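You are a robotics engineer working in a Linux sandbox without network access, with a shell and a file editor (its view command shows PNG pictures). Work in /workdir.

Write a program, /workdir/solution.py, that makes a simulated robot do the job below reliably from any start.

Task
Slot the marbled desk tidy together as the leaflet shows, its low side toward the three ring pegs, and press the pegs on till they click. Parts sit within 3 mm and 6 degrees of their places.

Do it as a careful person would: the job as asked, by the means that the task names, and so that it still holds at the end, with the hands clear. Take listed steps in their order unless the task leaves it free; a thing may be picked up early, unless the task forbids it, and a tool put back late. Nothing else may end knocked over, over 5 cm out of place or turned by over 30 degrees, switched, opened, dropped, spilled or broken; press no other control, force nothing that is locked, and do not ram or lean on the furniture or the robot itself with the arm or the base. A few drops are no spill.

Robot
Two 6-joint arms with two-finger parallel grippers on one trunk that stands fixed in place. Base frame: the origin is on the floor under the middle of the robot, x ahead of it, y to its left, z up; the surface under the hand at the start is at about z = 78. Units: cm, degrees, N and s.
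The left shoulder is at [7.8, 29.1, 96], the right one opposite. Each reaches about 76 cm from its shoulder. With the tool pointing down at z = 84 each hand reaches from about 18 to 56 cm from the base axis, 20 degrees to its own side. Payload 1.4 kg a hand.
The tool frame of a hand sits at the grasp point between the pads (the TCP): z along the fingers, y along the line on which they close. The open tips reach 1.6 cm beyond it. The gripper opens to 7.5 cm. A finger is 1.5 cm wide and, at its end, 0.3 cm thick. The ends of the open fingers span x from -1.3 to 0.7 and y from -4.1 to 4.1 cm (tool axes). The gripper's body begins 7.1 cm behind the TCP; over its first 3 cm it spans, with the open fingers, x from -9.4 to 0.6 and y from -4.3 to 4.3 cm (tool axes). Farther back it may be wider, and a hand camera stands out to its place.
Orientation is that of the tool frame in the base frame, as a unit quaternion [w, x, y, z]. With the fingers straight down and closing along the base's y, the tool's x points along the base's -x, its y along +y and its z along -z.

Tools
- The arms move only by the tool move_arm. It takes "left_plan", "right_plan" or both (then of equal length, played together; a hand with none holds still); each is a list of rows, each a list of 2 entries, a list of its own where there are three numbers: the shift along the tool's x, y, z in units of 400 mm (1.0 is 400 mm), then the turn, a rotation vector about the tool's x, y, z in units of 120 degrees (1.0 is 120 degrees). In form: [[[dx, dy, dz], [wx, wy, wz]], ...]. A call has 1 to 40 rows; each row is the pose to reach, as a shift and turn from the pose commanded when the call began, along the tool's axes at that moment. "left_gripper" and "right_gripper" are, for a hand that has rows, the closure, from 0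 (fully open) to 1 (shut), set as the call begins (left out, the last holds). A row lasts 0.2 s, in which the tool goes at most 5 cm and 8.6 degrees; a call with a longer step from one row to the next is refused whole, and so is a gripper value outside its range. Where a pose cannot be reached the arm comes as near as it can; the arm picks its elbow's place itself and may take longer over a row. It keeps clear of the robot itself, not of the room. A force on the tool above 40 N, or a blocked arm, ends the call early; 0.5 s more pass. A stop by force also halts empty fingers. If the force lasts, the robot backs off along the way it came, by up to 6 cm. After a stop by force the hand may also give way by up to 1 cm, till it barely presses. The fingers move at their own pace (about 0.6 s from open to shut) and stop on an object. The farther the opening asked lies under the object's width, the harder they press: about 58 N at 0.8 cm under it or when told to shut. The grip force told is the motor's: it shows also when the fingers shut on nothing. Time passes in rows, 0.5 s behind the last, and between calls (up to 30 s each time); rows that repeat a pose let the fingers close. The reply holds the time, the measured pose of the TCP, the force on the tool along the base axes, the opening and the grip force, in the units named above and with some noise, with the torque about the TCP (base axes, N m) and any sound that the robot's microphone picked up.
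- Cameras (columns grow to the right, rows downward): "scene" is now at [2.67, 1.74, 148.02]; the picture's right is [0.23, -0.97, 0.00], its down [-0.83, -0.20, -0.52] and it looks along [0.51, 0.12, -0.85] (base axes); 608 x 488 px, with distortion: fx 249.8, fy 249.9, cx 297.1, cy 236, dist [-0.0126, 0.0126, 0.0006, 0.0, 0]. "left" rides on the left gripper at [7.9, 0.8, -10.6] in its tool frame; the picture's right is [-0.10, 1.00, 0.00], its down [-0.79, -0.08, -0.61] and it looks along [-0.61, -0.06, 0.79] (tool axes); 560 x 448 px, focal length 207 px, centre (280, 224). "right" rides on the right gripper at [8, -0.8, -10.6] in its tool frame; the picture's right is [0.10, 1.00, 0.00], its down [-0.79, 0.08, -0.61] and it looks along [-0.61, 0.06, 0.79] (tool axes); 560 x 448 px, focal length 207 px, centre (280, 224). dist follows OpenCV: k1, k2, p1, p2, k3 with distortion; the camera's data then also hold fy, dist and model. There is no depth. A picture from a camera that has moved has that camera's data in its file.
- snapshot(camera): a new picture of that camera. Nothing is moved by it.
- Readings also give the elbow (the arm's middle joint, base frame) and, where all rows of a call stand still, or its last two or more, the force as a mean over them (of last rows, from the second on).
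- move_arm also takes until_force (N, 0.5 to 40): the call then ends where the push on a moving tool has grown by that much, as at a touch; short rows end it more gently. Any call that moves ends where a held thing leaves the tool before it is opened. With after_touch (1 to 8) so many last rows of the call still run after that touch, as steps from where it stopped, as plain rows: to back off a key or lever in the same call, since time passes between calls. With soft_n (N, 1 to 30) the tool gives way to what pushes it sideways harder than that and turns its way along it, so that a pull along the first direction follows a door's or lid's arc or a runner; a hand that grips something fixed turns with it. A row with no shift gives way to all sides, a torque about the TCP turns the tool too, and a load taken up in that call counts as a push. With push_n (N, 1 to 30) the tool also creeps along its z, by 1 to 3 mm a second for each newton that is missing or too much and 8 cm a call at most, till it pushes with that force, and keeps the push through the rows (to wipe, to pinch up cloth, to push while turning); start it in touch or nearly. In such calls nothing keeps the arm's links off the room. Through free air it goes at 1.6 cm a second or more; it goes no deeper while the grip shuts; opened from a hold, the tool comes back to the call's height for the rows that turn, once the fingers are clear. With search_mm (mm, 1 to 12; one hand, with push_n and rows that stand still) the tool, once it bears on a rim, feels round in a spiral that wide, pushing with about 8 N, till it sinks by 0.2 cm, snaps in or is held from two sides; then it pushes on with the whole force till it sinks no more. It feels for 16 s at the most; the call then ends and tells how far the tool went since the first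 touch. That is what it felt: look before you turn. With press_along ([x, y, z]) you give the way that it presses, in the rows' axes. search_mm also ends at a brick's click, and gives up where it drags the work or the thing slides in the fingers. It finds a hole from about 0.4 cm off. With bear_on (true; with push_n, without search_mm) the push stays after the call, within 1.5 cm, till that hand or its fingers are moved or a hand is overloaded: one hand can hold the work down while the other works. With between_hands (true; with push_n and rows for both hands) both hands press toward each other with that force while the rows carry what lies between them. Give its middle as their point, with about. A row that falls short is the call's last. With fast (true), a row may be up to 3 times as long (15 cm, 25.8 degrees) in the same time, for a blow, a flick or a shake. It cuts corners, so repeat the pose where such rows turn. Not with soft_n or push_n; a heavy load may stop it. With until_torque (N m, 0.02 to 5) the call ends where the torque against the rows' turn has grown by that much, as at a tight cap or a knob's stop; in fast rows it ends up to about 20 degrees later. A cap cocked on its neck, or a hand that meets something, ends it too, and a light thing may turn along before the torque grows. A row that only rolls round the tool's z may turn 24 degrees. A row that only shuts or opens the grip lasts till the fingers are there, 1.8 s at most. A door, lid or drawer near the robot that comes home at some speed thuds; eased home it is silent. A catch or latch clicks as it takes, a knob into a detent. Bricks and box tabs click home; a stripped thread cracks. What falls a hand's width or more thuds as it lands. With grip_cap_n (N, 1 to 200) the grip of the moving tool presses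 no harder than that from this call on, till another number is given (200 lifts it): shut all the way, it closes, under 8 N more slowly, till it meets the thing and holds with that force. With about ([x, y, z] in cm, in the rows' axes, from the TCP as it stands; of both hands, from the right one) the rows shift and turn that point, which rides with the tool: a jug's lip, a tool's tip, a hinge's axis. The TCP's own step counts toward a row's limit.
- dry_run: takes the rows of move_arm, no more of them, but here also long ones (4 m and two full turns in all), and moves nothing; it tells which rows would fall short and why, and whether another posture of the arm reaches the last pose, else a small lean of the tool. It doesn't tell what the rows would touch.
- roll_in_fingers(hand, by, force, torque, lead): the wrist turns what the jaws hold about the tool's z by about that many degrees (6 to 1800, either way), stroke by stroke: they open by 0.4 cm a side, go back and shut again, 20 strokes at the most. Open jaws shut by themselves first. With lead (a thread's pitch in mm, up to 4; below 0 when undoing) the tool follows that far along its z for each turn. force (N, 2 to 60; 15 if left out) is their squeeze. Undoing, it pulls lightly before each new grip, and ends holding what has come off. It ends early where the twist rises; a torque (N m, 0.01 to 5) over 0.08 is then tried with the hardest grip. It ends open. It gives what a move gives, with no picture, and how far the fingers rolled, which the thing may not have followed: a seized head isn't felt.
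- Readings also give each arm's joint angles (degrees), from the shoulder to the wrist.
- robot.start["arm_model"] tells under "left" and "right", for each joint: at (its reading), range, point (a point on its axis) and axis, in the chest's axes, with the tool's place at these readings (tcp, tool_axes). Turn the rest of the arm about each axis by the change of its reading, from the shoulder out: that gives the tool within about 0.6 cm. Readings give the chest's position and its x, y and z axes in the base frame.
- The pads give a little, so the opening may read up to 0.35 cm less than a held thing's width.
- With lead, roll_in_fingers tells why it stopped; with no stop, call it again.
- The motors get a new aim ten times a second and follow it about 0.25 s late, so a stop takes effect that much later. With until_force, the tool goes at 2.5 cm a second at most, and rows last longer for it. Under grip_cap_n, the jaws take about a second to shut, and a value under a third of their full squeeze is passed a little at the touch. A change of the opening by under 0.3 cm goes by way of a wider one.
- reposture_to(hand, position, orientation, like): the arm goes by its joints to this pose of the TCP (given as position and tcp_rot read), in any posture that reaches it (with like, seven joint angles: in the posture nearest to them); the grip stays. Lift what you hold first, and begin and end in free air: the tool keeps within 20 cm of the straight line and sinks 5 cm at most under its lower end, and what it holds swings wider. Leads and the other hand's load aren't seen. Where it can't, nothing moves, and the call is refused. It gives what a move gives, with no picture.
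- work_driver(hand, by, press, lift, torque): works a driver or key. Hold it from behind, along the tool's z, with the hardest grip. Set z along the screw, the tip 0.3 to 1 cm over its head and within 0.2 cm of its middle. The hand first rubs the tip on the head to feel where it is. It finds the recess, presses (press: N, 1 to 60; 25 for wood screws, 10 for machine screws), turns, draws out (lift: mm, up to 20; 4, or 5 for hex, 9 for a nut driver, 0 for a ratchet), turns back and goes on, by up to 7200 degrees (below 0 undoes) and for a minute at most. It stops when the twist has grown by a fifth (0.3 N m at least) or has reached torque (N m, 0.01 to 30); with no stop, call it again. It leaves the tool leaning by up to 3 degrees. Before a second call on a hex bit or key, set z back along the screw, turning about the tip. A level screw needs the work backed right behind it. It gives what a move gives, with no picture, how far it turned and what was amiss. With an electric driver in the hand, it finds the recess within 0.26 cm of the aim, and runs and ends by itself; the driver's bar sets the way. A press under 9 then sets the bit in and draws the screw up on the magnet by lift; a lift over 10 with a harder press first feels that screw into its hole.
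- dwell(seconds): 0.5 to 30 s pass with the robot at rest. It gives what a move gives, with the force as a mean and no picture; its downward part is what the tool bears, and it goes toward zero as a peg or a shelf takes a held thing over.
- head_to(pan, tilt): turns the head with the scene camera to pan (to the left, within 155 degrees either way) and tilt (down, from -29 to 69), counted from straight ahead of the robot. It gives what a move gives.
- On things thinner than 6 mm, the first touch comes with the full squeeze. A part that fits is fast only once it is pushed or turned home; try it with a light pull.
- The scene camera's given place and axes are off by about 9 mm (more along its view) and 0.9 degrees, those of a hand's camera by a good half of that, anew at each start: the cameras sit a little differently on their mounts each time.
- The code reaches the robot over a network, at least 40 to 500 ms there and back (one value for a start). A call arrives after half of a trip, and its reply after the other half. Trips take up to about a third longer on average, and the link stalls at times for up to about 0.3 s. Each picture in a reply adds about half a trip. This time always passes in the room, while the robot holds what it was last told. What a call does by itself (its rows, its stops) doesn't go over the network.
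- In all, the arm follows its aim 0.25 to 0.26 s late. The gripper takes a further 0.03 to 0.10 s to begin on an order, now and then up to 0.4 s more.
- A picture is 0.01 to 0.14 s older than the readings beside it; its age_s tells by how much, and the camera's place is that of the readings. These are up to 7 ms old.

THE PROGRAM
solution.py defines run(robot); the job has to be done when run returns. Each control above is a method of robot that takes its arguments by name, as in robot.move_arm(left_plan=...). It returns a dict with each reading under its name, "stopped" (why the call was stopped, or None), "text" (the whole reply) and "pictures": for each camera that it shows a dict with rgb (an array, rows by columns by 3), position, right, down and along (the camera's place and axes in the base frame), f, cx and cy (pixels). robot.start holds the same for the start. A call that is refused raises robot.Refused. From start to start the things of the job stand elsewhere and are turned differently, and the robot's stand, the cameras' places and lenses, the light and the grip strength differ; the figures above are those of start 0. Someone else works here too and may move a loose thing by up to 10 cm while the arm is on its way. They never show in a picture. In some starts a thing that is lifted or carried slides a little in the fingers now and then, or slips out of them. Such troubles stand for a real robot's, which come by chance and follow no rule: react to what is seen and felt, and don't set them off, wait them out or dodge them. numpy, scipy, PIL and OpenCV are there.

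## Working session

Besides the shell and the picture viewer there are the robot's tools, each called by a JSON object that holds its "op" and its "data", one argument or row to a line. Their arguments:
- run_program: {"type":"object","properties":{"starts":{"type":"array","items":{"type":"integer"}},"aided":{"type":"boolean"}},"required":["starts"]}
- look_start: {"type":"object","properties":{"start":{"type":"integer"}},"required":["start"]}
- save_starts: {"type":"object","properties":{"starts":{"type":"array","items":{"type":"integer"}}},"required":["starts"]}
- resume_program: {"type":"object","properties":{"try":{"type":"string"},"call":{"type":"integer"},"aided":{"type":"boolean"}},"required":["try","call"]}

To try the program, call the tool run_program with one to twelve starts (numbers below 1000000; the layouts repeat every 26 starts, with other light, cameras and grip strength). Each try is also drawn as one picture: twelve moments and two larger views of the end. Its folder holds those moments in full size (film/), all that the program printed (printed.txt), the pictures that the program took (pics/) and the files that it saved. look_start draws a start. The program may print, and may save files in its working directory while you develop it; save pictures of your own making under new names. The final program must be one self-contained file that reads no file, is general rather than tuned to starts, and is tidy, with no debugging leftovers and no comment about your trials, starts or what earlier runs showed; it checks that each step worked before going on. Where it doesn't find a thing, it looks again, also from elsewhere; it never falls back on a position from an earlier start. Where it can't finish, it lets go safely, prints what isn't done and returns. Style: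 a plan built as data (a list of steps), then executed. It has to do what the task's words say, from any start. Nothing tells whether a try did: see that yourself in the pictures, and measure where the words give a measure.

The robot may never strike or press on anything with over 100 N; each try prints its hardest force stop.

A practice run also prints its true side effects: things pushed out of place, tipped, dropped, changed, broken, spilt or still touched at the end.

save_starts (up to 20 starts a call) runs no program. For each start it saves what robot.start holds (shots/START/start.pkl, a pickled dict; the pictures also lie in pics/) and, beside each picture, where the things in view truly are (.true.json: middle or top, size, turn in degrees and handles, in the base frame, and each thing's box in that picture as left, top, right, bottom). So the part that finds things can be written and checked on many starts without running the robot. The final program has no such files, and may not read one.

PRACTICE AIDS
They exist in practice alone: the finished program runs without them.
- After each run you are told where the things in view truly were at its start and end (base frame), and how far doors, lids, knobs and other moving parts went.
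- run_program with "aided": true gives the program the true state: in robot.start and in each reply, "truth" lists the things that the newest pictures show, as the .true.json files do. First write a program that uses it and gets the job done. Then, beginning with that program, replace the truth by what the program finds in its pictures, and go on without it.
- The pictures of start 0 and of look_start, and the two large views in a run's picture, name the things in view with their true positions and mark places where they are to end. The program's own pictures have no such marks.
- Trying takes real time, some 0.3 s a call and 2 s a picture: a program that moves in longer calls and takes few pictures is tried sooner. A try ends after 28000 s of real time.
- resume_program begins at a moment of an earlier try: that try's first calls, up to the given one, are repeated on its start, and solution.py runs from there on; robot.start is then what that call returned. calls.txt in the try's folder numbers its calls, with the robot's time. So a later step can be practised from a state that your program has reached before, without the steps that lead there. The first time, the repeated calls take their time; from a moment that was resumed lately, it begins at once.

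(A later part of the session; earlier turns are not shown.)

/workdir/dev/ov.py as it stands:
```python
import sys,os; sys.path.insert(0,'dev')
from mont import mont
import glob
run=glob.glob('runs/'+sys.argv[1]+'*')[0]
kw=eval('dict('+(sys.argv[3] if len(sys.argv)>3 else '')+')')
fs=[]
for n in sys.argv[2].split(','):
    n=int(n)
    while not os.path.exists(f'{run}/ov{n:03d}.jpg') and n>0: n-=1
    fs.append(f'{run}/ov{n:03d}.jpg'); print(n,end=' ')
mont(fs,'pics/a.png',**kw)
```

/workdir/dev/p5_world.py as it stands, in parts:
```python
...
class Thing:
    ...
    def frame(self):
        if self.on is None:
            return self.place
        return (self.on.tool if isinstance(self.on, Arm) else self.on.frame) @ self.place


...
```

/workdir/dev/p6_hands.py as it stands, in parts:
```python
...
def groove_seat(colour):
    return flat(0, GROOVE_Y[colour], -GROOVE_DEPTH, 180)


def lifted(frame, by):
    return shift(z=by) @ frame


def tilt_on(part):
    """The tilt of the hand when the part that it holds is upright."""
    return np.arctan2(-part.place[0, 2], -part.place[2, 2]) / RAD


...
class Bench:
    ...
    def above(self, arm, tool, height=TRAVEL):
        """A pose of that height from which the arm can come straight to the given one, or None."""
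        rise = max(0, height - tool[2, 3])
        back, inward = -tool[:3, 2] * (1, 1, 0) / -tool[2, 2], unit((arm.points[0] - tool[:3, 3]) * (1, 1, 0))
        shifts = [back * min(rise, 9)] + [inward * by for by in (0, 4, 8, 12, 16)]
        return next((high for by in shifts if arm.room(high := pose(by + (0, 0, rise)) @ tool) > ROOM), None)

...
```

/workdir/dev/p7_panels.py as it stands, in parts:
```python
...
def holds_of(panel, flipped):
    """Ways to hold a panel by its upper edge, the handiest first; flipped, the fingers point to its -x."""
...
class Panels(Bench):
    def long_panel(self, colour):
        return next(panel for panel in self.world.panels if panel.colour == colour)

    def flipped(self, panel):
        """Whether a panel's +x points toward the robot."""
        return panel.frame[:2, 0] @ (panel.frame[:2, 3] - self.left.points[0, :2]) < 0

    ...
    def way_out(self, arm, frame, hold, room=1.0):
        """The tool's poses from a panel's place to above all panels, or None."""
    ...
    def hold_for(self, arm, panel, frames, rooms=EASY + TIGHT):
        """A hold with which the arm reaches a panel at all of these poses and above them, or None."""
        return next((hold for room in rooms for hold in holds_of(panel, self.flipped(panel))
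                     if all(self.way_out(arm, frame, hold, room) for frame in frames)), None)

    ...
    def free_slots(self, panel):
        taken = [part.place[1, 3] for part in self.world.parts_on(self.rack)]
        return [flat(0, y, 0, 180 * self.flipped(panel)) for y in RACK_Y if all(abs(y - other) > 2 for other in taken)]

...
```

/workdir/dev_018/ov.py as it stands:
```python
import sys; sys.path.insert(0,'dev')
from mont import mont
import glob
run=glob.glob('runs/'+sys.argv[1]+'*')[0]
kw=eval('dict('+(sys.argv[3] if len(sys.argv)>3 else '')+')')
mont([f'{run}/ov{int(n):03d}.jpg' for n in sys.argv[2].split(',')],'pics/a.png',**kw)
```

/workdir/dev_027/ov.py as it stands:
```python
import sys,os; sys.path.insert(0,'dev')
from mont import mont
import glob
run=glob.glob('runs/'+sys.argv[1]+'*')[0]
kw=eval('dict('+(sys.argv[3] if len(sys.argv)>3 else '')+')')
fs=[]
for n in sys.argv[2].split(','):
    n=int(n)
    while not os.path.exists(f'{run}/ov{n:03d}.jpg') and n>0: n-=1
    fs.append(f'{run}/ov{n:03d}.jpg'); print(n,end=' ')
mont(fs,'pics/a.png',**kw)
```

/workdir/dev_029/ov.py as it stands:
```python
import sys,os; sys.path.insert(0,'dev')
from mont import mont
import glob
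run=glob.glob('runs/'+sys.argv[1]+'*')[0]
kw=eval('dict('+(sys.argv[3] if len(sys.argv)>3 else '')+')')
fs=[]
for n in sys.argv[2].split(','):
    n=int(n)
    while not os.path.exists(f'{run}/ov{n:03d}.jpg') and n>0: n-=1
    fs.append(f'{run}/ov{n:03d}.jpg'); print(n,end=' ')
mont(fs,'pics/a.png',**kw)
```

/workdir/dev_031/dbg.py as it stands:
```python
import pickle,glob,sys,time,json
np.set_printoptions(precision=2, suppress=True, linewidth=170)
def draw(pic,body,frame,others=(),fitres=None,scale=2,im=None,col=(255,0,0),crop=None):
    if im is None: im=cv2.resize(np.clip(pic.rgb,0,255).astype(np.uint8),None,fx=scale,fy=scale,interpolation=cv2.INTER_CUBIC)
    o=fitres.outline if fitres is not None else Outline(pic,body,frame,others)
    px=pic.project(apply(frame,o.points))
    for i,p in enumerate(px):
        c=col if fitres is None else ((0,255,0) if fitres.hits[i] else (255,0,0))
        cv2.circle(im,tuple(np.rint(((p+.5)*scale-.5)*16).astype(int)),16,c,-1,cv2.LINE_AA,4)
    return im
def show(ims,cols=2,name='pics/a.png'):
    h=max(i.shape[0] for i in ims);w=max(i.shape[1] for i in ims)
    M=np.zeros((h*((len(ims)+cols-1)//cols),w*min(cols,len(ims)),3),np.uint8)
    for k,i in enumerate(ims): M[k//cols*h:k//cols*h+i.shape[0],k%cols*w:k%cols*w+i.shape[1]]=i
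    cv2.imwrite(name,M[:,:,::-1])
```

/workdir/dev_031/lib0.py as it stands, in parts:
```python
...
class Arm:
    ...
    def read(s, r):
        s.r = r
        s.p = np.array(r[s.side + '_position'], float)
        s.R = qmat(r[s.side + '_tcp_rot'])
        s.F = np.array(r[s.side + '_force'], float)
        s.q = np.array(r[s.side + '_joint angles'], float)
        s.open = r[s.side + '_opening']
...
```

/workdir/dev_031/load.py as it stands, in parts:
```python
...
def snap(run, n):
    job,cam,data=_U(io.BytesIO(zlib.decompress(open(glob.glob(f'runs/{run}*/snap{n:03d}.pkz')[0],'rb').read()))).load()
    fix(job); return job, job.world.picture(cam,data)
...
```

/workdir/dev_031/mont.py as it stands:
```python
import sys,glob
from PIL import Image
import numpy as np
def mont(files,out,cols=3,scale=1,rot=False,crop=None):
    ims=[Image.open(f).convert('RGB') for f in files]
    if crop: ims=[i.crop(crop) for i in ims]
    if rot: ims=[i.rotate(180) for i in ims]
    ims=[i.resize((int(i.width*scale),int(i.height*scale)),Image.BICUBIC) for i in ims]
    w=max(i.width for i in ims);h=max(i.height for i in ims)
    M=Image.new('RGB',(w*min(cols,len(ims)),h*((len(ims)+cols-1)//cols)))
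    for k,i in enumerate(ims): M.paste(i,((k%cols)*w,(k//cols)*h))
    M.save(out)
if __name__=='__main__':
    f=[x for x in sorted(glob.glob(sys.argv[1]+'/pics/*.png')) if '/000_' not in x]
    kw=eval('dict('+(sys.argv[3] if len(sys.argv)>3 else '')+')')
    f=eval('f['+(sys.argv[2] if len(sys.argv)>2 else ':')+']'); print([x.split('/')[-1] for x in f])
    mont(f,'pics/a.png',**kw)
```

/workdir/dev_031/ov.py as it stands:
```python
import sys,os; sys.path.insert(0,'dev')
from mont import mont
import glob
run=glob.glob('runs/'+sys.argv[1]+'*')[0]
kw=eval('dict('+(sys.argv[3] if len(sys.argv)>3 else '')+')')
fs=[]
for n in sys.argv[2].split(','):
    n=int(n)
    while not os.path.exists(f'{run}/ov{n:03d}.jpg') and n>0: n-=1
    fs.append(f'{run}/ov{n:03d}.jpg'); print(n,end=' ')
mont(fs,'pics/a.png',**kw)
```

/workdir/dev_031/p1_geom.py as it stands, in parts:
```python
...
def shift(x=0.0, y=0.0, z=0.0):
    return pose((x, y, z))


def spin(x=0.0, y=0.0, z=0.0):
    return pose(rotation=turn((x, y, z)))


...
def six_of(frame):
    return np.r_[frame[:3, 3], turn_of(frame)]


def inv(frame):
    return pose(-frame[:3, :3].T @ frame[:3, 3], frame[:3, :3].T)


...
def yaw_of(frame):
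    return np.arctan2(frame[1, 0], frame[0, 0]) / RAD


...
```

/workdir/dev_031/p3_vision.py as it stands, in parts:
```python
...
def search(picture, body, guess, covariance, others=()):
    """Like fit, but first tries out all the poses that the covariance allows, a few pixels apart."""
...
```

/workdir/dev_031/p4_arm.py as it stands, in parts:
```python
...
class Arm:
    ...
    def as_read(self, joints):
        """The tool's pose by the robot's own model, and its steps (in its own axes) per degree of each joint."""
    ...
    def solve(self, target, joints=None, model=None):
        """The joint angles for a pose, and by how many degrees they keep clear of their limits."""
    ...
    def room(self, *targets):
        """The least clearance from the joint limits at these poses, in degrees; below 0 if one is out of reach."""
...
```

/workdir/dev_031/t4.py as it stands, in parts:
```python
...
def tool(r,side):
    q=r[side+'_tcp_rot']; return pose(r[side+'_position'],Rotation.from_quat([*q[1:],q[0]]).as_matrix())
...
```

```bash
cd /workdir; grep -v ' see ' runs/038_start168/log.txt | cut -c1-200 | head -50; echo; grep -v ' see ' runs/038_start170/log.txt | cut -c1-330 | tail -42
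```

```text
  0    0 ===== 0 survey []
  2    2 choose scene rack [('0.74', 186), ('0.74', 183), ('0.74', 183), ('0.75', 187), ('0.67', 165), ('0.76', 188)] [ 52.5  -10.25  78.9 ] -4.0
  3    2 choose left base [('0.98', 153), ('0.61', 107), ('0.73', 115), ('0.53', 106), ('0.98', 153), ('0.51', 97)] [49.1  26.39 79.5 ] 150.0
  3    2 ===== 1 fit_long ['blue', -135]
  3    2 turn -19.945818870590188 -19.945818870590188
 13   23 GROOVES 0.0 [ 0.04 -0.08 -0.17 -0.04 -0.12  0.07] [1.3 0.1 2.2] 3.91
 14   25 gripped 3.59 43.5 [-5.2  1.2  0.7]
 16   30 turned 3.59 43.6 [ 7.1 -1.4  2.5]
 27   47 gripped 0.42 54.0 [-4.3  3.   0.4]
 39   70 HOVER [-0.57  0.04  0.73 -0.03  3.97  0.09]
 41   71 CORNER [-0.45 -0.05  0.1   0.07  4.34  0.13] [3.6 0.1 1.7]
 43   76 DOWN [ 0.04 -0.08 -0.02 -0.08  0.44 -0.14] [ 2.3 -0.1  4.9]
 49   84 INSPECT blue panel [ 0.01 -0.   -0.04  0.39 -0.1  -0.05]
 49   84 ===== 2 fit_long ['yellow', -135]
 58  108 gripped 0.42 53.8 [-0.1 -0.5  1.9]
 68  123 firm 0.60
 70  127 HOVER 0 [ 0.07 -0.01  2.38  0.01  3.9   0.01]
 72  130 RAILS [-0.01  0.    1.22  0.34  0.83  0.07] [ 3.6  0.7 -1.1]
 73  133 down [ 0.12 -0.08  0.05  0.14 -0.37 -0.28] [2.6 0.3 0.9]
 79  139 INSPECT yellow panel [ 0.02 -0.01  0.   -0.08 -0.   -0.14]
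 79  139 TROUBLE the yellow panel is out of reach 
 89  159 gripped 0.42 53.9 [-0.6 -0.8 -1.1]
 99  174 firm 0.53
100  177 HOVER 0 [-0.01 -0.01  2.45 -0.04  4.3   0.08]
102  180 RAILS [-0.05 -0.01  1.06  0.23  0.5  -0.15] [ 3.3  1.5 -1.6]
103  183 down [ 0.   -0.12  0.05 -0.06 -0.   -0.25] [4.9 1.6 0.5]
109  189 INSPECT yellow panel [-0.05 -0.02  0.01 -0.13 -0.24 -0.  ]
109  189 TROUBLE the yellow panel is out of reach 
119  208 gripped 0.42 53.8 [-0.3  0.9 -0.7]
129  223 firm 0.54
130  226 HOVER 0 [-0.07 -0.04  2.45 -0.21  4.05  0.1 ]
132  229 RAILS [ 0.04 -0.16  2.07  0.38 -0.28 -0.02] [ 3.4  0.1 12.1]
135  231 firm 0.58
136  234 HOVER 0 [ 0.13 -0.08  2.49 -0.44  3.77  0.11]
138  237 RAILS [-0.47  0.01  0.97  0.55  1.57 -0.33] [4.8 0.2 0.1]
139  240 down [ 0.02  0.01  0.05 -0.1  -0.26 -0.19] [6.6 2.2 2. ]
145  246 INSPECT yellow panel [ 0.    0.01 -0.   -0.07 -0.04 -0.08]
145  246 TROUBLE the yellow panel is out of reach 
154  264 gripped 0.42 54.3 [-3.9 -0.6  0.7]
164  279 firm 0.53
167  284 HOVER 0 [-0.   -0.01  2.48 -0.11  3.85  0.2 ]
169  288 RAILS [-0.17 -0.03  1.3   0.65  0.74 -0.48] [ 7.1  2.2 -0.3]
170  290 down [ 0.05 -0.03  0.06 -0.07 -0.27 -0.03] [0.5 0.4 1.4]
176  296 INSPECT yellow panel [ 0.03 -0.03  0.   -0.14 -0.13  0.02]
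176  296 TROUBLE the yellow panel is out of reach 
185  315 gripped 0.42 53.9 [-2.9 -0.9  0.1]
195  329 firm 0.59
196  332 HOVER 0 [ 0.03  0.01  2.59 -0.05  4.18 -0.32]
198  335 RAILS [-0.1  -0.05  0.99  0.19  0.48  0.06] [ 5.7  1.3 -0.7]
199  338 down [ 0.1  -0.05  0.03 -0.13 -0.12  0.09] [2.  0.6 2.6]

137  220 CORNER [-0.68 -0.02  0.02 -0.02  4.36 -0.09] [0.6 0.7 1.2]
139  226 DOWN [ 0.01  0.02 -0.07 -0.27  0.52  0.21] [-0.9  4.2  8.6]
145  233 INSPECT pink panel [ 0.03  0.01 -0.02 -0.06  0.04 -0.  ]
145  233 ===== 4 fit_cross [4, 2.2, -135]
161  265 INSPECT blue panel [-0.02  0.01 -0.02  0.02  0.03 -0.03]
177  294 gripped 0.39 57.4 [ 0.2  0.8 -0.5]
190  316 HOVER [-0.58 -0.03  0.69  0.04  4.09 -0.04]
192  318 CORNER [-0.53 -0.08  0.04 -0.08  3.94 -0.18] [ 1.  -0.1  0.5]
194  323 DOWN [ 0.03  0.01 -0.09 -0.16  0.32  0.24] [-7.   2.3  4.8]
200  331 INSPECT pink panel [-0.    0.01 -0.05 -0.24 -0.05  0.06]
208  351 gripped 0.39 57.3 [ 2.5 -4.1  2. ]
222  376 firm 0.76
222  376 down 7.2 [ 0.01 -0.1   7.22  0.02 -0.16  0.21] [ 0.  -0.2  2.1] 
223  380    REPLY None ['left hand out of reach, approached as far as the arm can: row 2 (row 2: the arm would meet the other arm; short by 0.4 cm and 0.0 degrees)']
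223  380 TROUBLE the left arm fell short 
242  402 firm 0.73
242  402 down 7.2 [-0.1  -0.01  7.21  0.07  0.13  0.38] [-1.1  0.7  1.2] 
243  407    REPLY None ['left hand out of reach, approached as far as the arm can: row 2 (row 2: the arm would meet the other arm; short by 0.3 cm and 0.0 degrees)']
243  407 TROUBLE the left arm fell short 
263  430 firm 0.74
263  430 down 7.2 [-0.18 -0.    7.15  0.32  0.58  0.09] [ 0.9 -0.1  1.9] 
264  435    REPLY None ['left hand out of reach, approached as far as the arm can: row 3 (row 3: the arm would meet the other arm; short by 0.5 cm and 0.0 degrees)']
264  435 TROUBLE the left arm fell short 
282  456 firm 0.65
282  456 down 7.2 [ 0.09  0.01  7.3   0.1   0.23 -0.04] [-0.1 -0.8  1.5] 
283  460    REPLY None ['left hand out of reach, approached as far as the arm can: row 3 (row 3: the arm would meet the other arm; short by 0.5 cm and 0.0 degrees)']
283  460 TROUBLE the left arm fell short 
302  481 firm 0.69
302  481 down 7.2 [ 0.01  0.14  7.25  0.24  0.15 -0.36] [-1.  -0.2  1.9] 
303  485    REPLY None ['left hand out of reach, approached as far as the arm can: row 3 (row 3: the arm would meet the other arm; short by 0.4 cm and 0.0 degrees)']
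303  485 TROUBLE the left arm fell short 
322  506 firm 0.72
322  506 down 7.2 [-0.05  0.04  7.32  0.46  0.25 -0.18] [0.1 0.2 0.4] 
323  510    REPLY None ['left hand out of reach, approached as far as the arm can: row 3 (row 3: the arm would meet the other arm; short by 0.4 cm and 0.0 degrees)']
323  510 TROUBLE the left arm fell short 
325  514 NOT DONE
334  530 firm 0.47
335  532 HOVER 0 [ 0.    0.01  2.58 -0.14 -4.26  0.05]
337  535 RAILS [-0.17 -0.06  1.01  0.74 -0.25  0.08] [ 2.8 -2.9  0.5]
338  537 down [-0.05 -0.05  0.13 -0.17  0.25  0.12] [-0.1  0.3  1.6]
344  542 INSPECT teal panel [-0.09 -0.01 -0.   -0.01  0.01 -0.  ]
346  551 real time 1449.4231462478638 cpu 151.243012675
```

```bash
cd /workdir; cut -c1-200 runs/038_start173/log.txt | head -60
```

```text
  0    0 ===== 0 survey []
  2    2 choose scene rack [('0.70', 158), ('0.71', 161), ('0.35', 60), ('0.68', 154), ('0.71', 160), ('0.72', 162)] [ 53.25 -22.25  78.9 ] 0.0
  3    2 see left rack 0.67 146 [-2.71 -3.69  1.84 -3.39 -0.56 -3.57]
  3    2 choose left base [('0.98', 127), ('0.99', 128), ('0.53', 84), ('0.98', 127), ('0.78', 106), ('0.98', 127)] [55.58  9.7  79.5 ] 165.0
  3    2 ===== 1 fit_long ['blue', -135]
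  3    2 turn -48.790877137834855 -48.790877137834855
  5   12 see left base 0.92 360 [ 0.43 -0.62 -0.32 -0.81  0.6   0.09]
  7   16 see left base 0.93 438 [ 0.09 -0.07 -0.05 -0.04 -0.02  0.08]
  9   18 see left base 0.88 410 [ 0.06  0.17 -0.03 -0.01  0.03 -0.13]
 12   22 see left base 0.88 396 [ 0.04  0.19 -0.17  0.1  -0.14 -0.19]
 12   22 GROOVES 0.0 [-0.2   0.18 -0.73 -0.26  0.02 -0.07] [ 4.4 -0.6 13.9] 3.89
 14   24 see left base 0.88 399 [ 0.01  0.07  0.05  0.07  0.02 -0.03]
 18   29 see left base 0.88 403 [ 0.04  0.14 -0.21  0.12 -0.14 -0.08]
 18   29 GROOVES -0.10742660805158408 [-0.21  0.16 -0.72 -0.28 -0.24  0.19] [ 0.   5.6 18.6] 3.86
 20   32 see left base 0.88 402 [-0.02  0.05  0.04  0.09  0.04 -0.  ]
 24   37 see left base 0.88 401 [ 0.05  0.15 -0.22  0.14 -0.14 -0.07]
 24   37 GROOVES -0.2 [-0.2   0.14 -0.73 -0.6  -0.31 -0.1 ] [ 0.1  6.9 24.4] 3.82
 26   39 see left base 0.88 399 [-0.03  0.08  0.03  0.06  0.05 -0.08]
 28   42 see left base 0.88 399 [ 0.03  0.09 -0.18  0.1  -0.15 -0.01]
 28   42 GROOVES -0.2 [-0.21  0.12 -0.74 -0.87  0.1   0.22] [ 0.4 10.  27.8] 3.8
 30   45 see left base 0.87 398 [-0.02  0.04  0.04  0.11  0.05 -0.03]
 32   48 see left base 0.86 394 [ 0.2   0.07 -0.41  0.07 -0.48 -0.04]
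 32   48 GROOVES -0.2 [-0.21  0.11 -0.73 -0.69 -0.45  0.2 ] [ 1.1 12.3 30. ] 3.78
 34   50 see left base 0.87 397 [-0.18  0.07  0.18  0.13  0.28 -0.02]
 36   53 see left base 0.89 405 [ 0.18  0.14 -0.57  0.08 -0.54 -0.08]
 36   53 GROOVES -0.2 [-0.22  0.09 -0.73 -0.9   0.15  0.34] [ 0.7 16.  30.3] 3.78
 38   55 see left base 0.88 400 [-0.05  0.01  0.28  0.16  0.23  0.02]
 38   55 TROUBLE the fingertips do not go into the grooves 
 40   61 turn -48.473607258285256 -48.473607258285256
 42   62 see left base 0.29 107 [ 0.06 -0.27  0.45  0.05  0.34  0.9 ]
 42   62 see left base 0.52 193 [-0.19 -1.44  0.26 -0.01  0.24  1.04]
 44   65 see left base 0.54 248 [ 0.19 -0.11  0.07 -0.32  0.15  0.26]
 46   68 see left base 0.49 229 [ 0.06  0.02  0.05 -0.21  0.08  0.04]
 49   71 see left base 0.48 218 [ 0.06 -0.02 -0.14 -0.29 -0.13  0.07]
 49   71 GROOVES 0.0 [-0.2   0.02 -0.56 -0.25 -0.34 -0.03] [ 3.3 -1.9 11.4] 3.89
 51   74 see left base 0.48 220 [-0.01  0.01  0.13 -0.08  0.08 -0.02]
 53   76 see left base 0.48 217 [ 0.03  0.03 -0.11 -0.06 -0.1  -0.04]
 53   76 GROOVES -0.010426136957129727 [-0.2   0.03 -0.56  0.08 -0.17 -0.16] [ 3.2 -2.5 10.9] 3.89
 55   79 see left base 0.48 214 [ 0.01  0.17  0.1  -0.07  0.1  -0.2 ]
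 57   82 see left base 0.48 215 [ 0.02  0.03 -0.13  0.02 -0.11  0.  ]
 57   82 GROOVES -0.02575855785744352 [-0.08  0.05 -0.57 -0.42  0.25 -0.03] [-5.2  0.5 10.6] 3.91
 59   84 see left base 0.48 215 [-0.01  0.01  0.11  0.01  0.12 -0.01]
 63   89 see left base 0.50 225 [-0.01 -0.   -0.11 -0.   -0.06  0.01]
 63   89 GROOVES -0.05437741634205295 [-0.17 -0.15 -0.58  0.31  0.01  0.06] [ 0.1 -0.5 10.3] 3.91
 65   91 see left base 0.50 228 [-0.01  0.01  0.13 -0.04  0.08 -0.03]
 68   95 see left base 0.50 228 [ 0.02 -0.21 -0.1  -0.11 -0.06  0.22]
 68   95 GROOVES 0.03532791197277731 [-0.26 -0.15 -0.56  0.26 -0.89  0.03] [ 5.3 -2.2  8.9] 3.89
 70   98 see left base 0.48 213 [-0.01 -0.03  0.12 -0.13  0.1   0.04]
 73  102 see left base 0.48 217 [ 0.03  0.02 -0.19 -0.05 -0.13 -0.04]
 73  102 GROOVES 0.12252746095284123 [-0.11  0.16 -0.62  0.18  0.19 -0.14] [-0.2 -0.5 11.5] 3.91
 75  104 see left base 0.48 218 [-0.01  0.19  0.14 -0.09  0.11 -0.19]
 75  104 TROUBLE the fingertips do not go into the grooves 
 77  110 turn -49.519685141122295 -49.519685141122295
 79  111 see left base 0.51 199 [ 0.11  0.05  0.09 -0.05  0.16  0.03]
 81  114 see left base 0.52 240 [-0.14 -0.14 -0.02 -0.12 -0.05  0.11]
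 83  116 see left base 0.49 226 [ 0.01  0.01  0.02 -0.01  0.01 -0.02]
 86  120 see left base 0.48 217 [ 0.06  0.02 -0.13 -0.06 -0.17 -0.03]
 86  120 GROOVES 0.0 [-0.19  0.02 -0.57  0.16 -0.58  0.14] [ 2.4 -1.5 10.5] 3.89
 88  122 see left base 0.48 221 [-0.04  0.01  0.14 -0.06  0.07 -0.01]
 90  125 see left base 0.48 218 [ 0.03  0.06 -0.13  0.02 -0.08 -0.07]
```

```bash
cd /workdir; python3 dev/ov.py 038_start173 9,12,38,42,44,49 'cols=3,scale=0.55'
```

```text
9 12 38 42 44 49 
```

View /workdir/pics/a.png

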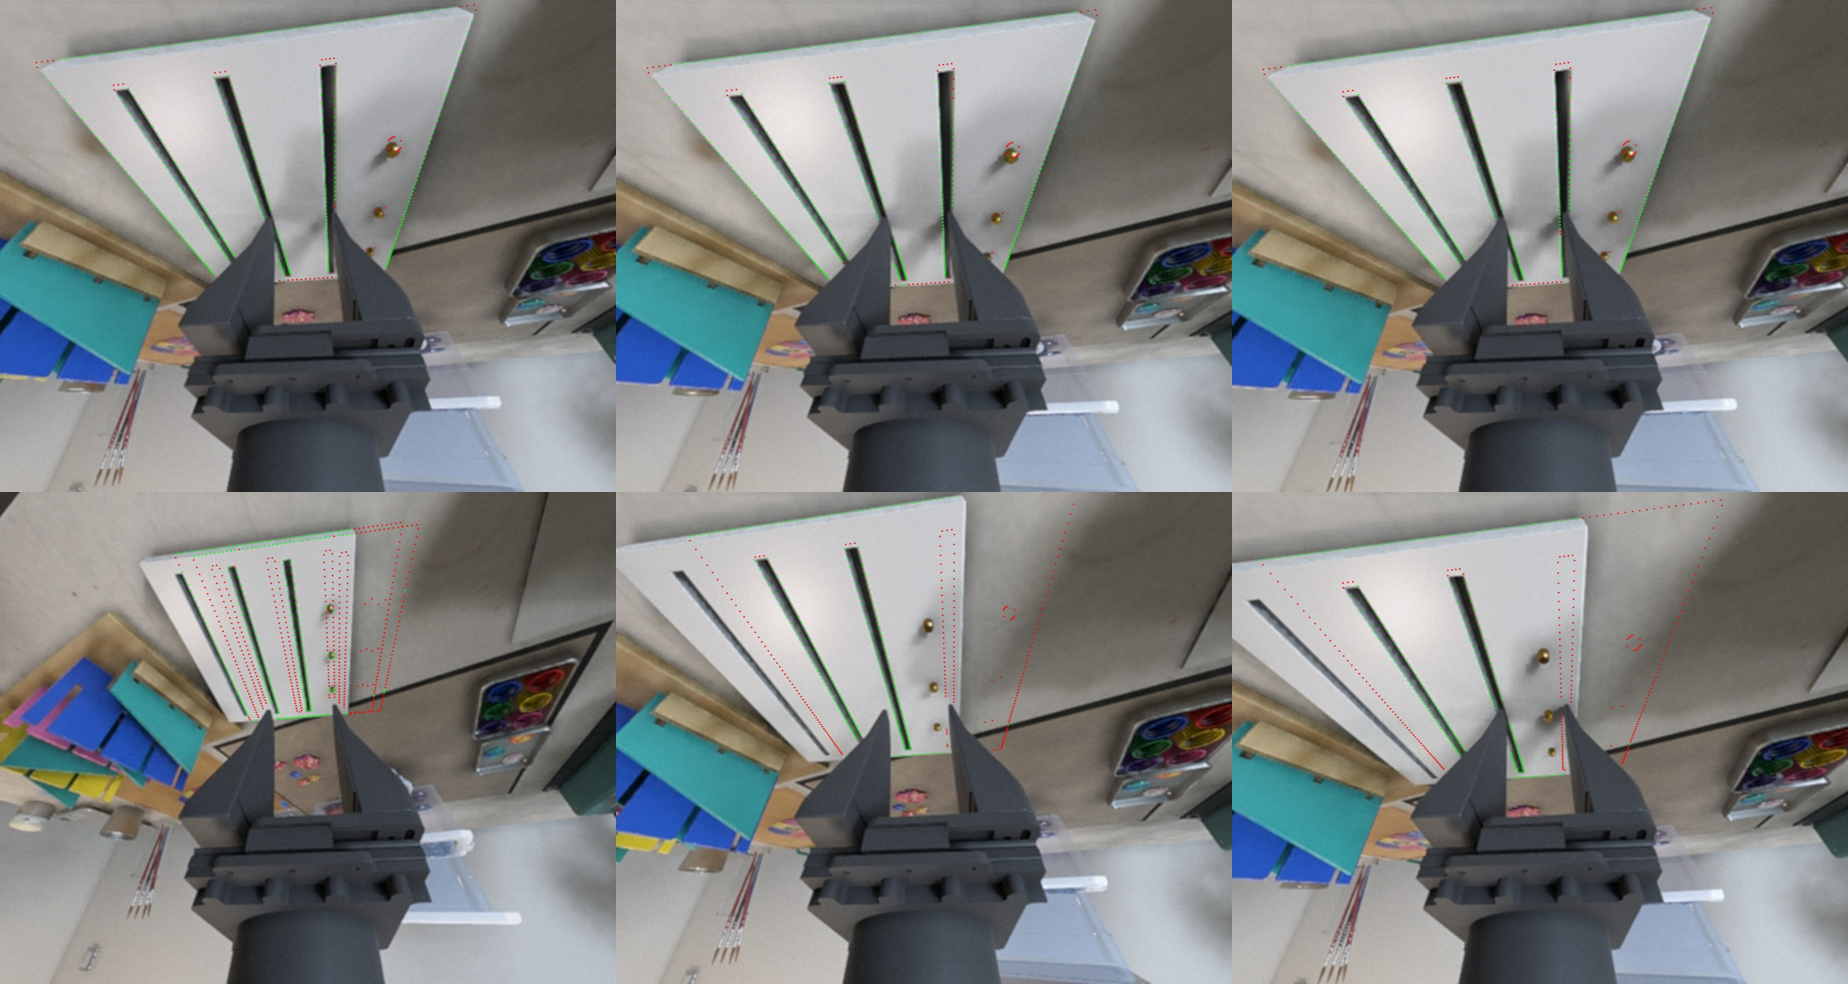

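```bash
cd /workdir; cat > /tmp/s.py <<'E'
import glob,re,numpy as np
rows=[]
for f in sorted(glob.glob('runs/03[148]_start*/log.txt')):
    if 'start173' in f: continue
    step=0
    for l in open(f):
        m=re.search(r'===== (\d+)',l)
        if m: step=int(m.group(1))
        m=re.search(r'see (\w+) base (\d\.\d\d) (\d+)',l)
        if m: rows.append((step,m.group(1)=='left',float(m.group(2))))
r=np.array(rows,float)
for s in range(1,11):
    for side in (1,0):
        v=r[(r[:,0]==s)&(r[:,1]==side),2]
        if len(v): print(s,'LR'[1-side],len(v),np.percentile(v,[1,5,25,50,75]).round(2), (v<0.6).mean().round(2))
E
python3 /tmp/s.py; grep -c SURPRISE runs/03[148]_start*/log.txt | grep -v ':0'; grep -H "not where it was" runs/03[0148]_start*/log.txt; sed -n '/^class Fit/,$p' dev/p3_vision.py | head -150
```

```text
1 L 450 [0.83 0.89 0.94 0.97 0.98] 0.0
1 R 110 [0.83 0.86 0.91 0.94 0.96] 0.0
2 L 174 [0.59 0.65 0.72 0.77 0.82] 0.01
2 R 104 [0.76 0.8  0.88 0.91 0.95] 0.0
3 L 184 [0.58 0.6  0.66 0.7  0.75] 0.03
3 R 109 [0.73 0.81 0.86 0.88 0.9 ] 0.0
4 L 547 [0.52 0.61 0.72 0.8  0.86] 0.03
4 R 333 [0.64 0.68 0.73 0.77 0.84] 0.01
5 L 444 [0.47 0.58 0.67 0.72 0.75] 0.07
5 R 135 [0.65 0.66 0.7  0.73 0.77] 0.0
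6 L 270 [0.56 0.6  0.66 0.7  0.74] 0.04
6 R 126 [0.53 0.56 0.63 0.69 0.73] 0.14
7 L 283 [0.58 0.64 0.69 0.73 0.77] 0.02
7 R 139 [0.59 0.61 0.7  0.74 0.77] 0.03
8 L 189 [0.07 0.55 0.67 0.73 0.8 ] 0.09
9 L 158 [0.13 0.62 0.68 0.76 0.82] 0.04
10 L 147 [0.6  0.63 0.72 0.77 0.81] 0.01
runs/031_start135/log.txt:1
runs/031_start138/log.txt:5
runs/034_start158/log.txt:2
runs/034_start162/log.txt:1
runs/034_start163/log.txt:1
runs/038_start167/log.txt:2
runs/038_start171/log.txt:3
runs/038_start176/log.txt:1
runs/030_start113/log.txt:370  675 TROUBLE the orange peg is not where it was
runs/030_start117/log.txt: 74  156 TROUBLE the rack is not where it was
runs/031_start138/log.txt:469  643 TROUBLE the orange peg is not where it was
runs/031_start138/log.txt:601  819 TROUBLE the base is not where it was
runs/031_start138/log.txt:682  922 TROUBLE the base is not where it was
runs/034_start158/log.txt:347  543 TROUBLE the base is not where it was
class Fit:
    """A body's pose in the camera, how its parts have tipped, the information on both, and how much of it was seen."""

    def __init__(self, frame, tipped, information, outline, hits):
        self.frame, self.tipped, self.information, self.outline, self.hits = frame, tipped, information, outline, hits
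        self.count = int(hits.sum())
        self.share = self.count / max(len(hits), 1)
        self.score = self.count * self.share ** 2


EDGE_NOISE = 0.7      # pixels


def fit(picture, body, guess, covariance, others=(), reaches=(6, 3, 2), start=None):
    """Moves the body's pose in the camera from the guess till its outline lies on the picture's edges.

    Rows of the covariance beyond the sixth let the body's further parts tip about their own x.
    """
    frame = guess if start is None else start
    prior, tipped = np.linalg.inv(covariance), np.zeros(len(covariance) - 6)
    for reach in reaches:
        parts = [(shape, place @ spin(x=by)) for (shape, place), by in zip_longest(body, (0, *tipped), fillvalue=0)]
        outline = Outline(picture, parts, frame, others)
        if len(outline.points) < 6:
            return Fit(frame, tipped, 0 * prior, outline, np.zeros(len(outline.points), bool))
        pixels, normal, gain = outline.in_picture(picture, frame)
        gain = np.column_stack([gain] + [gain @ adjoint(body[part][1])[:, 3] * (outline.part == part)
                                         for part in range(1, len(tipped) + 1)])
        profiles = edge_profiles(picture, outline, pixels, normal, reach)
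        moved, pull = np.zeros(len(prior)), prior @ np.r_[six_of(inv(frame) @ guess), -tipped]
        for sigma in np.geomspace(reach * 0.7, max(0.6, reach * 0.25), 5):
            found, strength = edge_offsets(*profiles, gain @ moved, sigma)
            for _ in range(2):
                weight = strength * outline.weight / (1 + ((found - gain @ moved) / sigma) ** 2) ** 2
                weight /= EDGE_NOISE ** 2
                information = gain.T @ (weight[:, None] * gain)
                moved = np.linalg.solve(information + prior, gain.T @ (weight * found) + pull)
        frame, tipped = frame @ step(moved[:6]), tipped + moved[6:]
    return Fit(frame, tipped, information, outline, (np.abs(found - gain @ moved) < 0.9) & (strength > 0.25))


def match(picture, outline, frames, blur):
    """How well the outline agrees with the colours of the picture, for each pose in the camera."""
    total, count = np.zeros(len(frames)), np.zeros(len(frames))
    for kind in np.unique(outline.kind):
        rows = outline.kind == kind
        like = cv2.GaussianBlur(picture.likeness(KINDS[kind]), (0, 0), blur)
        gap = 0.3 * outline.across[rows]
        points = np.vstack([outline.points[rows] - gap, outline.points[rows] + gap]).astype(np.float32)
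        for at in range(0, len(frames), 2000):
            some = frames[at:at + 2000].astype(np.float32)
            pixels = picture.project((some[:, :3, :3] @ points.T + some[:, :3, 3:]).transpose(0, 2, 1))
            inside, outside = np.split(read_at(like, pixels), 2, 1)
            shown = np.logical_and(*np.split(picture.shows(pixels), 2, 1))
            limit = 0.4 if KINDS[kind] == "rim" else 1.0
            total[at:at + 2000] += (np.clip(inside - outside, -limit, limit) * shown).sum(1)
            count[at:at + 2000] += shown.sum(1)
    return total / np.maximum(count, 0.6 * len(outline.points) + 1)


def hide_gripper(picture, mount, opening):
    """Marks the pixels that the hand's own fingers and body cover."""
    seen = inv(mount)
    outlines = [np.array([(0.75, -5.6, -6.3), (0.75, 5.6, -6.3), (3, 7, -12), (3, -7, -12)])]
    for side in (-1, 1):
        rim = np.vstack([FINGER_END[:1], FINGER_FRONT, FINGER_ROOT, FINGER_REAR[::-1], FINGER_END[1:]])
        pad = np.vstack([rim[-6:], (0.75, 0, TIP), (0.75, 0, -7.1)])
        front = np.vstack([rim[1:9], (0.75, 0, -7.1), (0.75, 0, TIP)])
        outlines += [finger(points, opening, side) for points in (rim, pad, front)]
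    covered = np.zeros_like(picture.free)
    for points in outlines:
        cv2.fillPoly(covered, [np.rint(picture.project(apply(seen, points))).astype(np.int32)], 1)
    lowest = int(picture.project(apply(seen, [(0.75, 0, -6.3)]))[0, 1])
    covered[lowest:, 130:430] = 1
    picture.free = 1 - cv2.dilate(covered, np.ones((5, 5), np.uint8))


def best_few(scores, sixes, count, apart):
    """The best candidates that differ by more than apart in some respect."""
    chosen, scores = [], scores.copy()
    while len(chosen) < count and scores.max() > -1:
        chosen.append(int(scores.argmax()))
        scores[(np.abs(sixes - sixes[chosen[-1]]) <= apart).all(1)] = -9
    return chosen


def calibrate_mount(picture, mount, opening):
    """The camera's pose in the tool, found from where it sees the fingers."""
    body, guess = [(fingers_shape(opening), np.eye(4))], inv(mount)
    sixes = grid(span(1.5, 0.3), span(1.5, 0.15), span(1.5, 0.15), [0], [0], [0])
    frames = guess @ steps(sixes)
    scores = match(picture, Outline(picture, body, guess), frames, 1.0)
    fits = [fit(picture, body, guess, spread(0.6, 0.6, 0.6, 0.4, 0.4, 0.4), reaches=(5, 3, 2), start=frames[i])
            for i in best_few(scores, sixes, 3, 0.35)]
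    return max(fits, key=lambda f: f.count)


def search(picture, body, guess, covariance, others=()):
    """Like fit, but first tries out all the poses that the covariance allows, a few pixels apart."""
    outline = Outline(picture, body, guess, others, spacing=10)
    starts = [guess]
    if len(outline.points) >= 10:
        root = np.linalg.cholesky(covariance[:6, :6])
        pixels = [picture.project(apply(guess @ step(0.01 * six), outline.points)).ravel() for six in (0 * root[0], *root.T)]
        _, sizes, ways = np.linalg.svd((np.array(pixels[1:]) - pixels[0]).T * 100, full_matrices=False)
        sizes /= np.sqrt(len(outline.points))
        pitch = 3.0
        while np.prod(1 + 2 * np.rint(2.6 * sizes / pitch)) > 40000:
            pitch *= 1.1
        shifts = grid(*(span(2.6 * size, pitch) for size in sizes))
        shifts = shifts[np.linalg.norm(shifts / sizes, axis=1) < 3.3]
        if len(shifts) > 1:
            frames = guess @ steps(shifts / sizes @ ways @ root.T)
            scores = match(picture, outline, frames, pitch / 2)
            starts = [frames[i] for i in best_few(scores, shifts, 3, 2.2 * pitch)]
    fits = [fit(picture, body, guess, covariance, others, (7, 4, 2.5, 2), start) for start in starts]
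    return max(fits, key=lambda f: f.score)
```

```bash
cd /workdir; cat > /tmp/s.py <<'E'
exec(open('dev/load.py').read())
job,p=snap('038_start170',222)
for a in (job.left,job.right):
    print(a.side,'tool',six_of(a.tool),'joints',a.joints); print(a.as_read(a.joints)[2])
print(job.base.frame[:3,3],yaw_of(job.base.frame))
job,p=snap('038_start168',79)
pan=job.long_panel('yellow'); seat=groove_seat('yellow')
print(pan.place[:3,3], six_of(job.rack.frame), [s[1,3] for s in job.free_slots(pan)])
for slot in job.free_slots(pan):
    fr=job.rack.frame@slot
    h=job.hold_for(job.right,pan,[pan.frame,fr]); hl=job.hold_for(job.left,pan,[fr])
    print(slot[1,3], None if h is None else (h[:3,3],tilt_on(type('x',(),{'place':inv(h)}))), hl is not None)
    if h is not None:
        for by in (0,4,-4): print('   ',by,[bool(job.way_out(job.right,fr@spin(y=by),h,room)) for room in (15,9,6,3,1)])
    for h in holds_of(pan,job.flipped(pan)): print('       ',h[0,3],[round(job.right.room(f@h),1) for f in (pan.frame,fr,fr@spin(y=4),lifted(fr,2.8))], job.left.room(fr@h,lifted(fr@h,2.8)).__round__(1))
E
python3 /tmp/s.py; ls runs/038_start170/film | head -20
```

```text
left tool [ 39.23  22.27  92.72 -42.58 134.13  15.46] joints [ 25.19   1.04 119.69  36.86 123.47  50.93]
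[[  6.02  30.01  91.9 ]
 [  7.83  29.15  95.99]
 [  8.26  28.95 122.38]
 [ 30.08  18.68 115.02]
 [ 35.94  15.93 109.69]
 [ 34.49  18.76 105.46]]
right tool [  38.44    7.45   97.19 -103.49  110.15   32.82] joints [ 46.15  26.79  75.55  44.48  66.43 -34.46]
[[  6.   -29.99  91.9 ]
 [  7.39 -28.55  95.99]
 [ 15.63 -19.97 119.56]
 [ 33.11  -1.79 120.19]
 [ 38.21   3.52 116.16]
 [ 36.13   3.38 111.28]]
[43.23 22.27 79.49] 125.20377047245307
[ 0.  -6.2  0. ] [49.09 -9.82 78.88 -0.15  0.17 -2.45] [np.float64(11.4)]
11.4 (array([0.2, 0. , 6.3]), np.float64(25.000000000000004)) True
    0 [True, True, True, True, True]
    4 [False, False, False, False, True]
    -4 [True, True, True, True, True]
        0.2 [np.float64(55.5), np.float64(25.3), np.float64(12.4), np.float64(19.4)] 35.7
        0.2 [np.float64(63.5), np.float64(35.0), np.float64(25.4), np.float64(30.4)] 44.5
        0.2 [np.float64(68.6), np.float64(43.2), np.float64(35.2), np.float64(39.3)] 52.3
        0.2 [np.float64(62.7), np.float64(50.3), np.float64(43.4), np.float64(47.0)] 59.2
        0.2 [np.float64(57.1), np.float64(56.7), np.float64(50.5), np.float64(53.8)] 62.3
        -2.0 [np.float64(57.6), np.float64(34.4), np.float64(24.6), np.float64(29.6)] 41.0
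        -2.0 [np.float64(65.3), np.float64(42.5), np.float64(34.3), np.float64(38.4)] 48.9
        -2.0 [np.float64(63.0), np.float64(49.6), np.float64(42.5), np.float64(46.0)] 56.8
        -2.0 [np.float64(57.4), np.float64(56.1), np.float64(49.6), np.float64(52.8)] 64.4
        -2.0 [np.float64(52.0), np.float64(59.1), np.float64(56.1), np.float64(59.0)] 61.2
00_0s.png
01_24s.png
02_48s.png
03_80s.png
04_106s.png
05_141s.png
06_183s.png
07_233s.png
08_294s.png
09_386s.png
10_476s.png
11_551s.png
```

```bash
cd /workdir; grep -h "dry" runs/03[148]_start*/log.txt | cut -c10- | sed 's/[0-9.]\+/N/g' | sort | uniq -c | sort -rn | head; grep -H "REPLY" runs/03[0148]_start*/log.txt | grep -v "heard\|start170" | cut -c1-260 | head -20; grep -H TROUBLE runs/038_start*/log.txt | grep -v 'start168\|start170\|start173'
```

```text
    241 dry every row is in reach
     21 dry left hand would fall short: row N (row N: the arm would meet the robot's body; short by N
      4 dry right hand would fall short: row N (row N: the arm would meet the robot's body; short by N
runs/030_start113/log.txt:208  393    REPLY None ["left hand out of reach, approached as far as the arm can: row 1 (row 1: the arm can't take that pose from this posture; short by 0.0 cm and 3.0 degrees)"]
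runs/030_start118/log.txt:185  290    REPLY None ['left hand out of reach, approached as far as the arm can: row 4 (row 4: the arm would meet the other arm; short by 1.3 cm and 0.0 degrees)']
runs/030_start128/log.txt:197  360    REPLY None ['left hand out of reach, approached as far as the arm can: row 4 (row 4: the arm would meet the other arm; short by 0.8 cm and 0.0 degrees)']
runs/031_start138/log.txt:376  520    REPLY None ['left hand out of reach, approached as far as the arm can: row 8 (row 8: the arm would meet the other arm; short by 0.2 cm and 4.0 degrees)']
runs/031_start143/log.txt:194  297    REPLY stopped in row 7 (left hand): the held thing left the tool; the commanded pose is now the measured one ['stopped in row 7 (left hand): the held thing left the tool; the commanded pose is now the measured one']
runs/038_start165/log.txt:188  335    REPLY None ['left hand out of reach, approached as far as the arm can: row 2 (row 2: the arm would meet the other arm; short by 0.8 cm and 0.0 degrees)']
runs/038_start165/log.txt:188  335 TROUBLE the left arm fell short 
runs/038_start167/log.txt:174  271 TROUBLE the teal panel does not sit in its slots 
runs/038_start167/log.txt:196  304 TROUBLE a long panel has tipped over 
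runs/038_start171/log.txt:576  836 TROUBLE the orange peg does not click 
runs/038_start171/log.txt:576  836 TROUBLE the left arm cannot reach far enough 
runs/038_start171/log.txt:576  836 TROUBLE the left arm cannot reach far enough 
```

```bash
cd /workdir; cat dev/lg.sh; grep -v ' see \|dry' runs/038_start167/log.txt | cut -c1-170 | sed -n '/===== 4/,/===== 5/p' | head -70
```

```text
#!/bin/bash
# lg.sh RUN_START from to  -> events only
awk -v a=${2:-0} -v b=${3:-9999} '$1>=a && $1<=b' runs/$1/log.txt | grep -v " see \| dry \| examine\| patches" | cut -c1-${4:-170}
126  198 ===== 4 fit_cross [4, 2.2, -135]
141  224 gripped 0.43 51.5 [-1.7  1.  -0.3]
157  249 firm 0.76
157  249 down 7.2 [ 0.14  0.01  7.43  0.03  0.06 -0.27] [ 0.1 -0.6  0.8] 
160  253 firm 0.90
160  253 down 5.7 [ 0.09 -0.02  5.72 -0.07  0.16 -0.13] [ 0.2 -0.5  1.5] 
163  257 firm 0.91
163  257 down 4.2 [ 0.07  0.    4.17 -0.16 -0.07  0.25] [ 0.3 -0.2  2.3] 
166  260 firm 0.96
166  260 down 3.0 [-0.04  0.01  2.95  0.14 -0.42  0.27] [-1.2 -1.4  1.4] 
166  260 lowest -0.15 29.050830964245435
168  264 down 1.6 [-0.63  0.03  2.46  0.15  1.61  0.07] [-1.8 -0.8 18. ]
173  271 SURPRISE [ 0.01 -0.7   0.28  0.7  -0.16  0.47]
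174  271 INSPECT teal panel [ 0.16  0.05  2.15 -0.05  2.04 -0.02]
174  271 TROUBLE the teal panel does not sit in its slots 
184  286 gripped 0.43 52.2 [ 0.3 -1.   0.9]
196  304 TROUBLE a long panel has tipped over 
208  328 firm 0.69
210  331 HOVER 0 [-0.02  0.03  2.48  0.13 -3.91 -0.06]
212  334 RAILS [ 0.08 -0.03  1.23  0.2  -0.87 -0.13] [ 2.8 -1.5 -0.4]
213  336 down [-0.11 -0.04  0.05  0.19  0.24  0.29] [-2.9  1.3  4.2]
219  341 INSPECT teal panel [-0.14 -0.02  0.   -0.04  0.07  0.  ]
234  369 INSPECT blue panel [ 0.01 -0.03 -0.   -8.05 -0.15  0.11]
250  402 INSPECT blue panel [ 0.01 -0.01 -0.07  0.5  -0.11 -0.03]
263  426 gripped 0.4 52.1 [ 1.2 -0.8  0.3]
279  450 firm 0.74
279  450 down 7.2 [ 0.19 -0.04  7.29  0.14 -0.45 -0.22] [0.  0.2 1. ] 
282  454 firm 0.82
282  454 down 5.7 [ 0.01  0.02  5.72  0.01 -0.1   0.16] [-2.3  0.3 -0.2] 
285  459 firm 1.00
285  459 down 4.2 [ 0.04 -0.02  4.1   0.04 -0.13  0.15] [-0.7 -0.8  1. ] 
288  463 firm 0.96
288  463 down 3.0 [-0.09 -0.02  2.99 -0.25 -0.12 -0.13] [-0.6  0.2  0.4] 
288  463 lowest -0.15 25.226332984992144
290  467 down 1.6 [-0.04 -0.01  1.6  -0.04  0.14 -0.1 ] [0.  0.5 1. ]
292  470 down -0.15 [-0.    0.02  0.01  0.01  0.25 -0.09] [-2.2  1.   3.7]
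298  477 INSPECT teal panel [-0.02  0.    0.03 -0.04 -0.02  0.05]
298  477 ===== 5 fit_cross [0, -2.2, -25]
```

```bash
cd /workdir; dev/lg.sh 038_start171 500 640 190 | head -70
```

```text
510  750 choose right orange peg [('0.93', 28)] [43.22 -7.34 78.9 ] 0.0
521  766 SURPRISE [ 0.26 -0.5  -0.03  0.32  0.03 -0.21]
524  769 gripped 1.56 57.3 [-1.6  2.6 11.9]
534  782 hover [ 0.12  0.04  0.86  0.01 -0.27 -0.05]
536  784 touch [ 0.8  -0.    0.08  0.45  5.23 -0.17] [-2.7  0.2  7.4]
542  790 hover [ 0.   -0.05  0.85 -0.27  0.14 -0.14]
544  792 touch [ 0.13  0.18  0.62 -0.04 -1.04  0.22] [-3.4  1.8 11.8]
548  796 hover [ 0.21  0.01  0.86 -0.16  0.4  -0.18]
550  798 touch [ 0.61  0.06  0.62  0.   -0.93  0.14] [-3.3  3.1  9.1]
554  803 hover [ 0.08  0.01  0.9  -0.1   0.36 -0.02]
556  805 touch [ 0.43  0.03  0.59 -0.25 -1.13 -0.28] [-3.7  2.2 11.3]
576  836 SURPRISE [-0.09  0.16 -0.64  0.75  0.34 -0.  ]
576  836 choose left orange peg [('0.83', 25)] [43.51 -7.92 78.9 ] 0.0
576  836 TROUBLE the orange peg does not click 
576  836 TROUBLE the left arm cannot reach far enough 
576  836 TROUBLE the left arm cannot reach far enough 
590  851 gripped 1.56 56.5 [-1.8  1.3  1.1]
601  864 hover [ 0.07  0.03  0.94 -0.12 -0.05  0.24]
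603  867 touch [ 0.21 -0.05  0.25 -0.16  0.24  0.34] [-1.5  0.7  5.9]
604  870    REPLY None ['heard: snap']
604  870 pressed 10 [-4.2  4.9 10.7]
607  872 ===== 9 fit_peg [1, -25]
617  891 choose right purple peg [('1.00', 30)] [ 36.66 -16.46  78.  ] 0.0
629  907 gripped 1.67 57.4 [ 0.2 -0.3  0.7]
639  920 hover [ 0.1  -0.02  0.87  0.19  0.11 -0.21]
```

```bash
cd /workdir; cat > /tmp/s.py <<'E'
exec(open('dev/load.py').read())
job,p=snap('038_start171',576)
a=job.left
print(six_of(a.tool),a.joints,a.limits.T, a.solve(a.tool))
for by in (4.5,3): print(a.solve(lifted(a.tool,by)), a.solve(lifted(a.tool,by),a.joints))
print(a.solve(a.tool@shift(z=-4.5),a.joints))
h=job.above(a,a.tool); print(None if h is None else six_of(h))
E
python3 /tmp/s.py
```

```text
[ 41.87  -7.31  88.22  20.99 163.54  -2.44] [45.27 61.95 31.8  76.49 97.25 29.57] [[-148.  -88.   27.  -88.    2. -118.]
 [ 173.  118.  175.   88.  178.  118.]] (array([45.27, 61.95, 31.81, 76.49, 97.25, 29.57]), np.float64(4.806100640147793))
(array([45.22, 57.91, 30.57, 81.73, 97.23, 29.52]), -99.0) (array([ 45.21,  77.63,  -9.85, 102.23,  97.23,  29.5 ]), -99.0)
(array([45.24, 72.09,  4.63, 93.48, 97.24, 29.54]), -99.0) (array([45.24, 72.66,  3.48, 94.07, 97.24, 29.53]), -99.0)
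(array([45.92, 65.86, 13.73, 90.75, 97.39, 30.21]), -99.0)
[ 39.1   -4.43  92.    20.99 163.54  -2.44]
```

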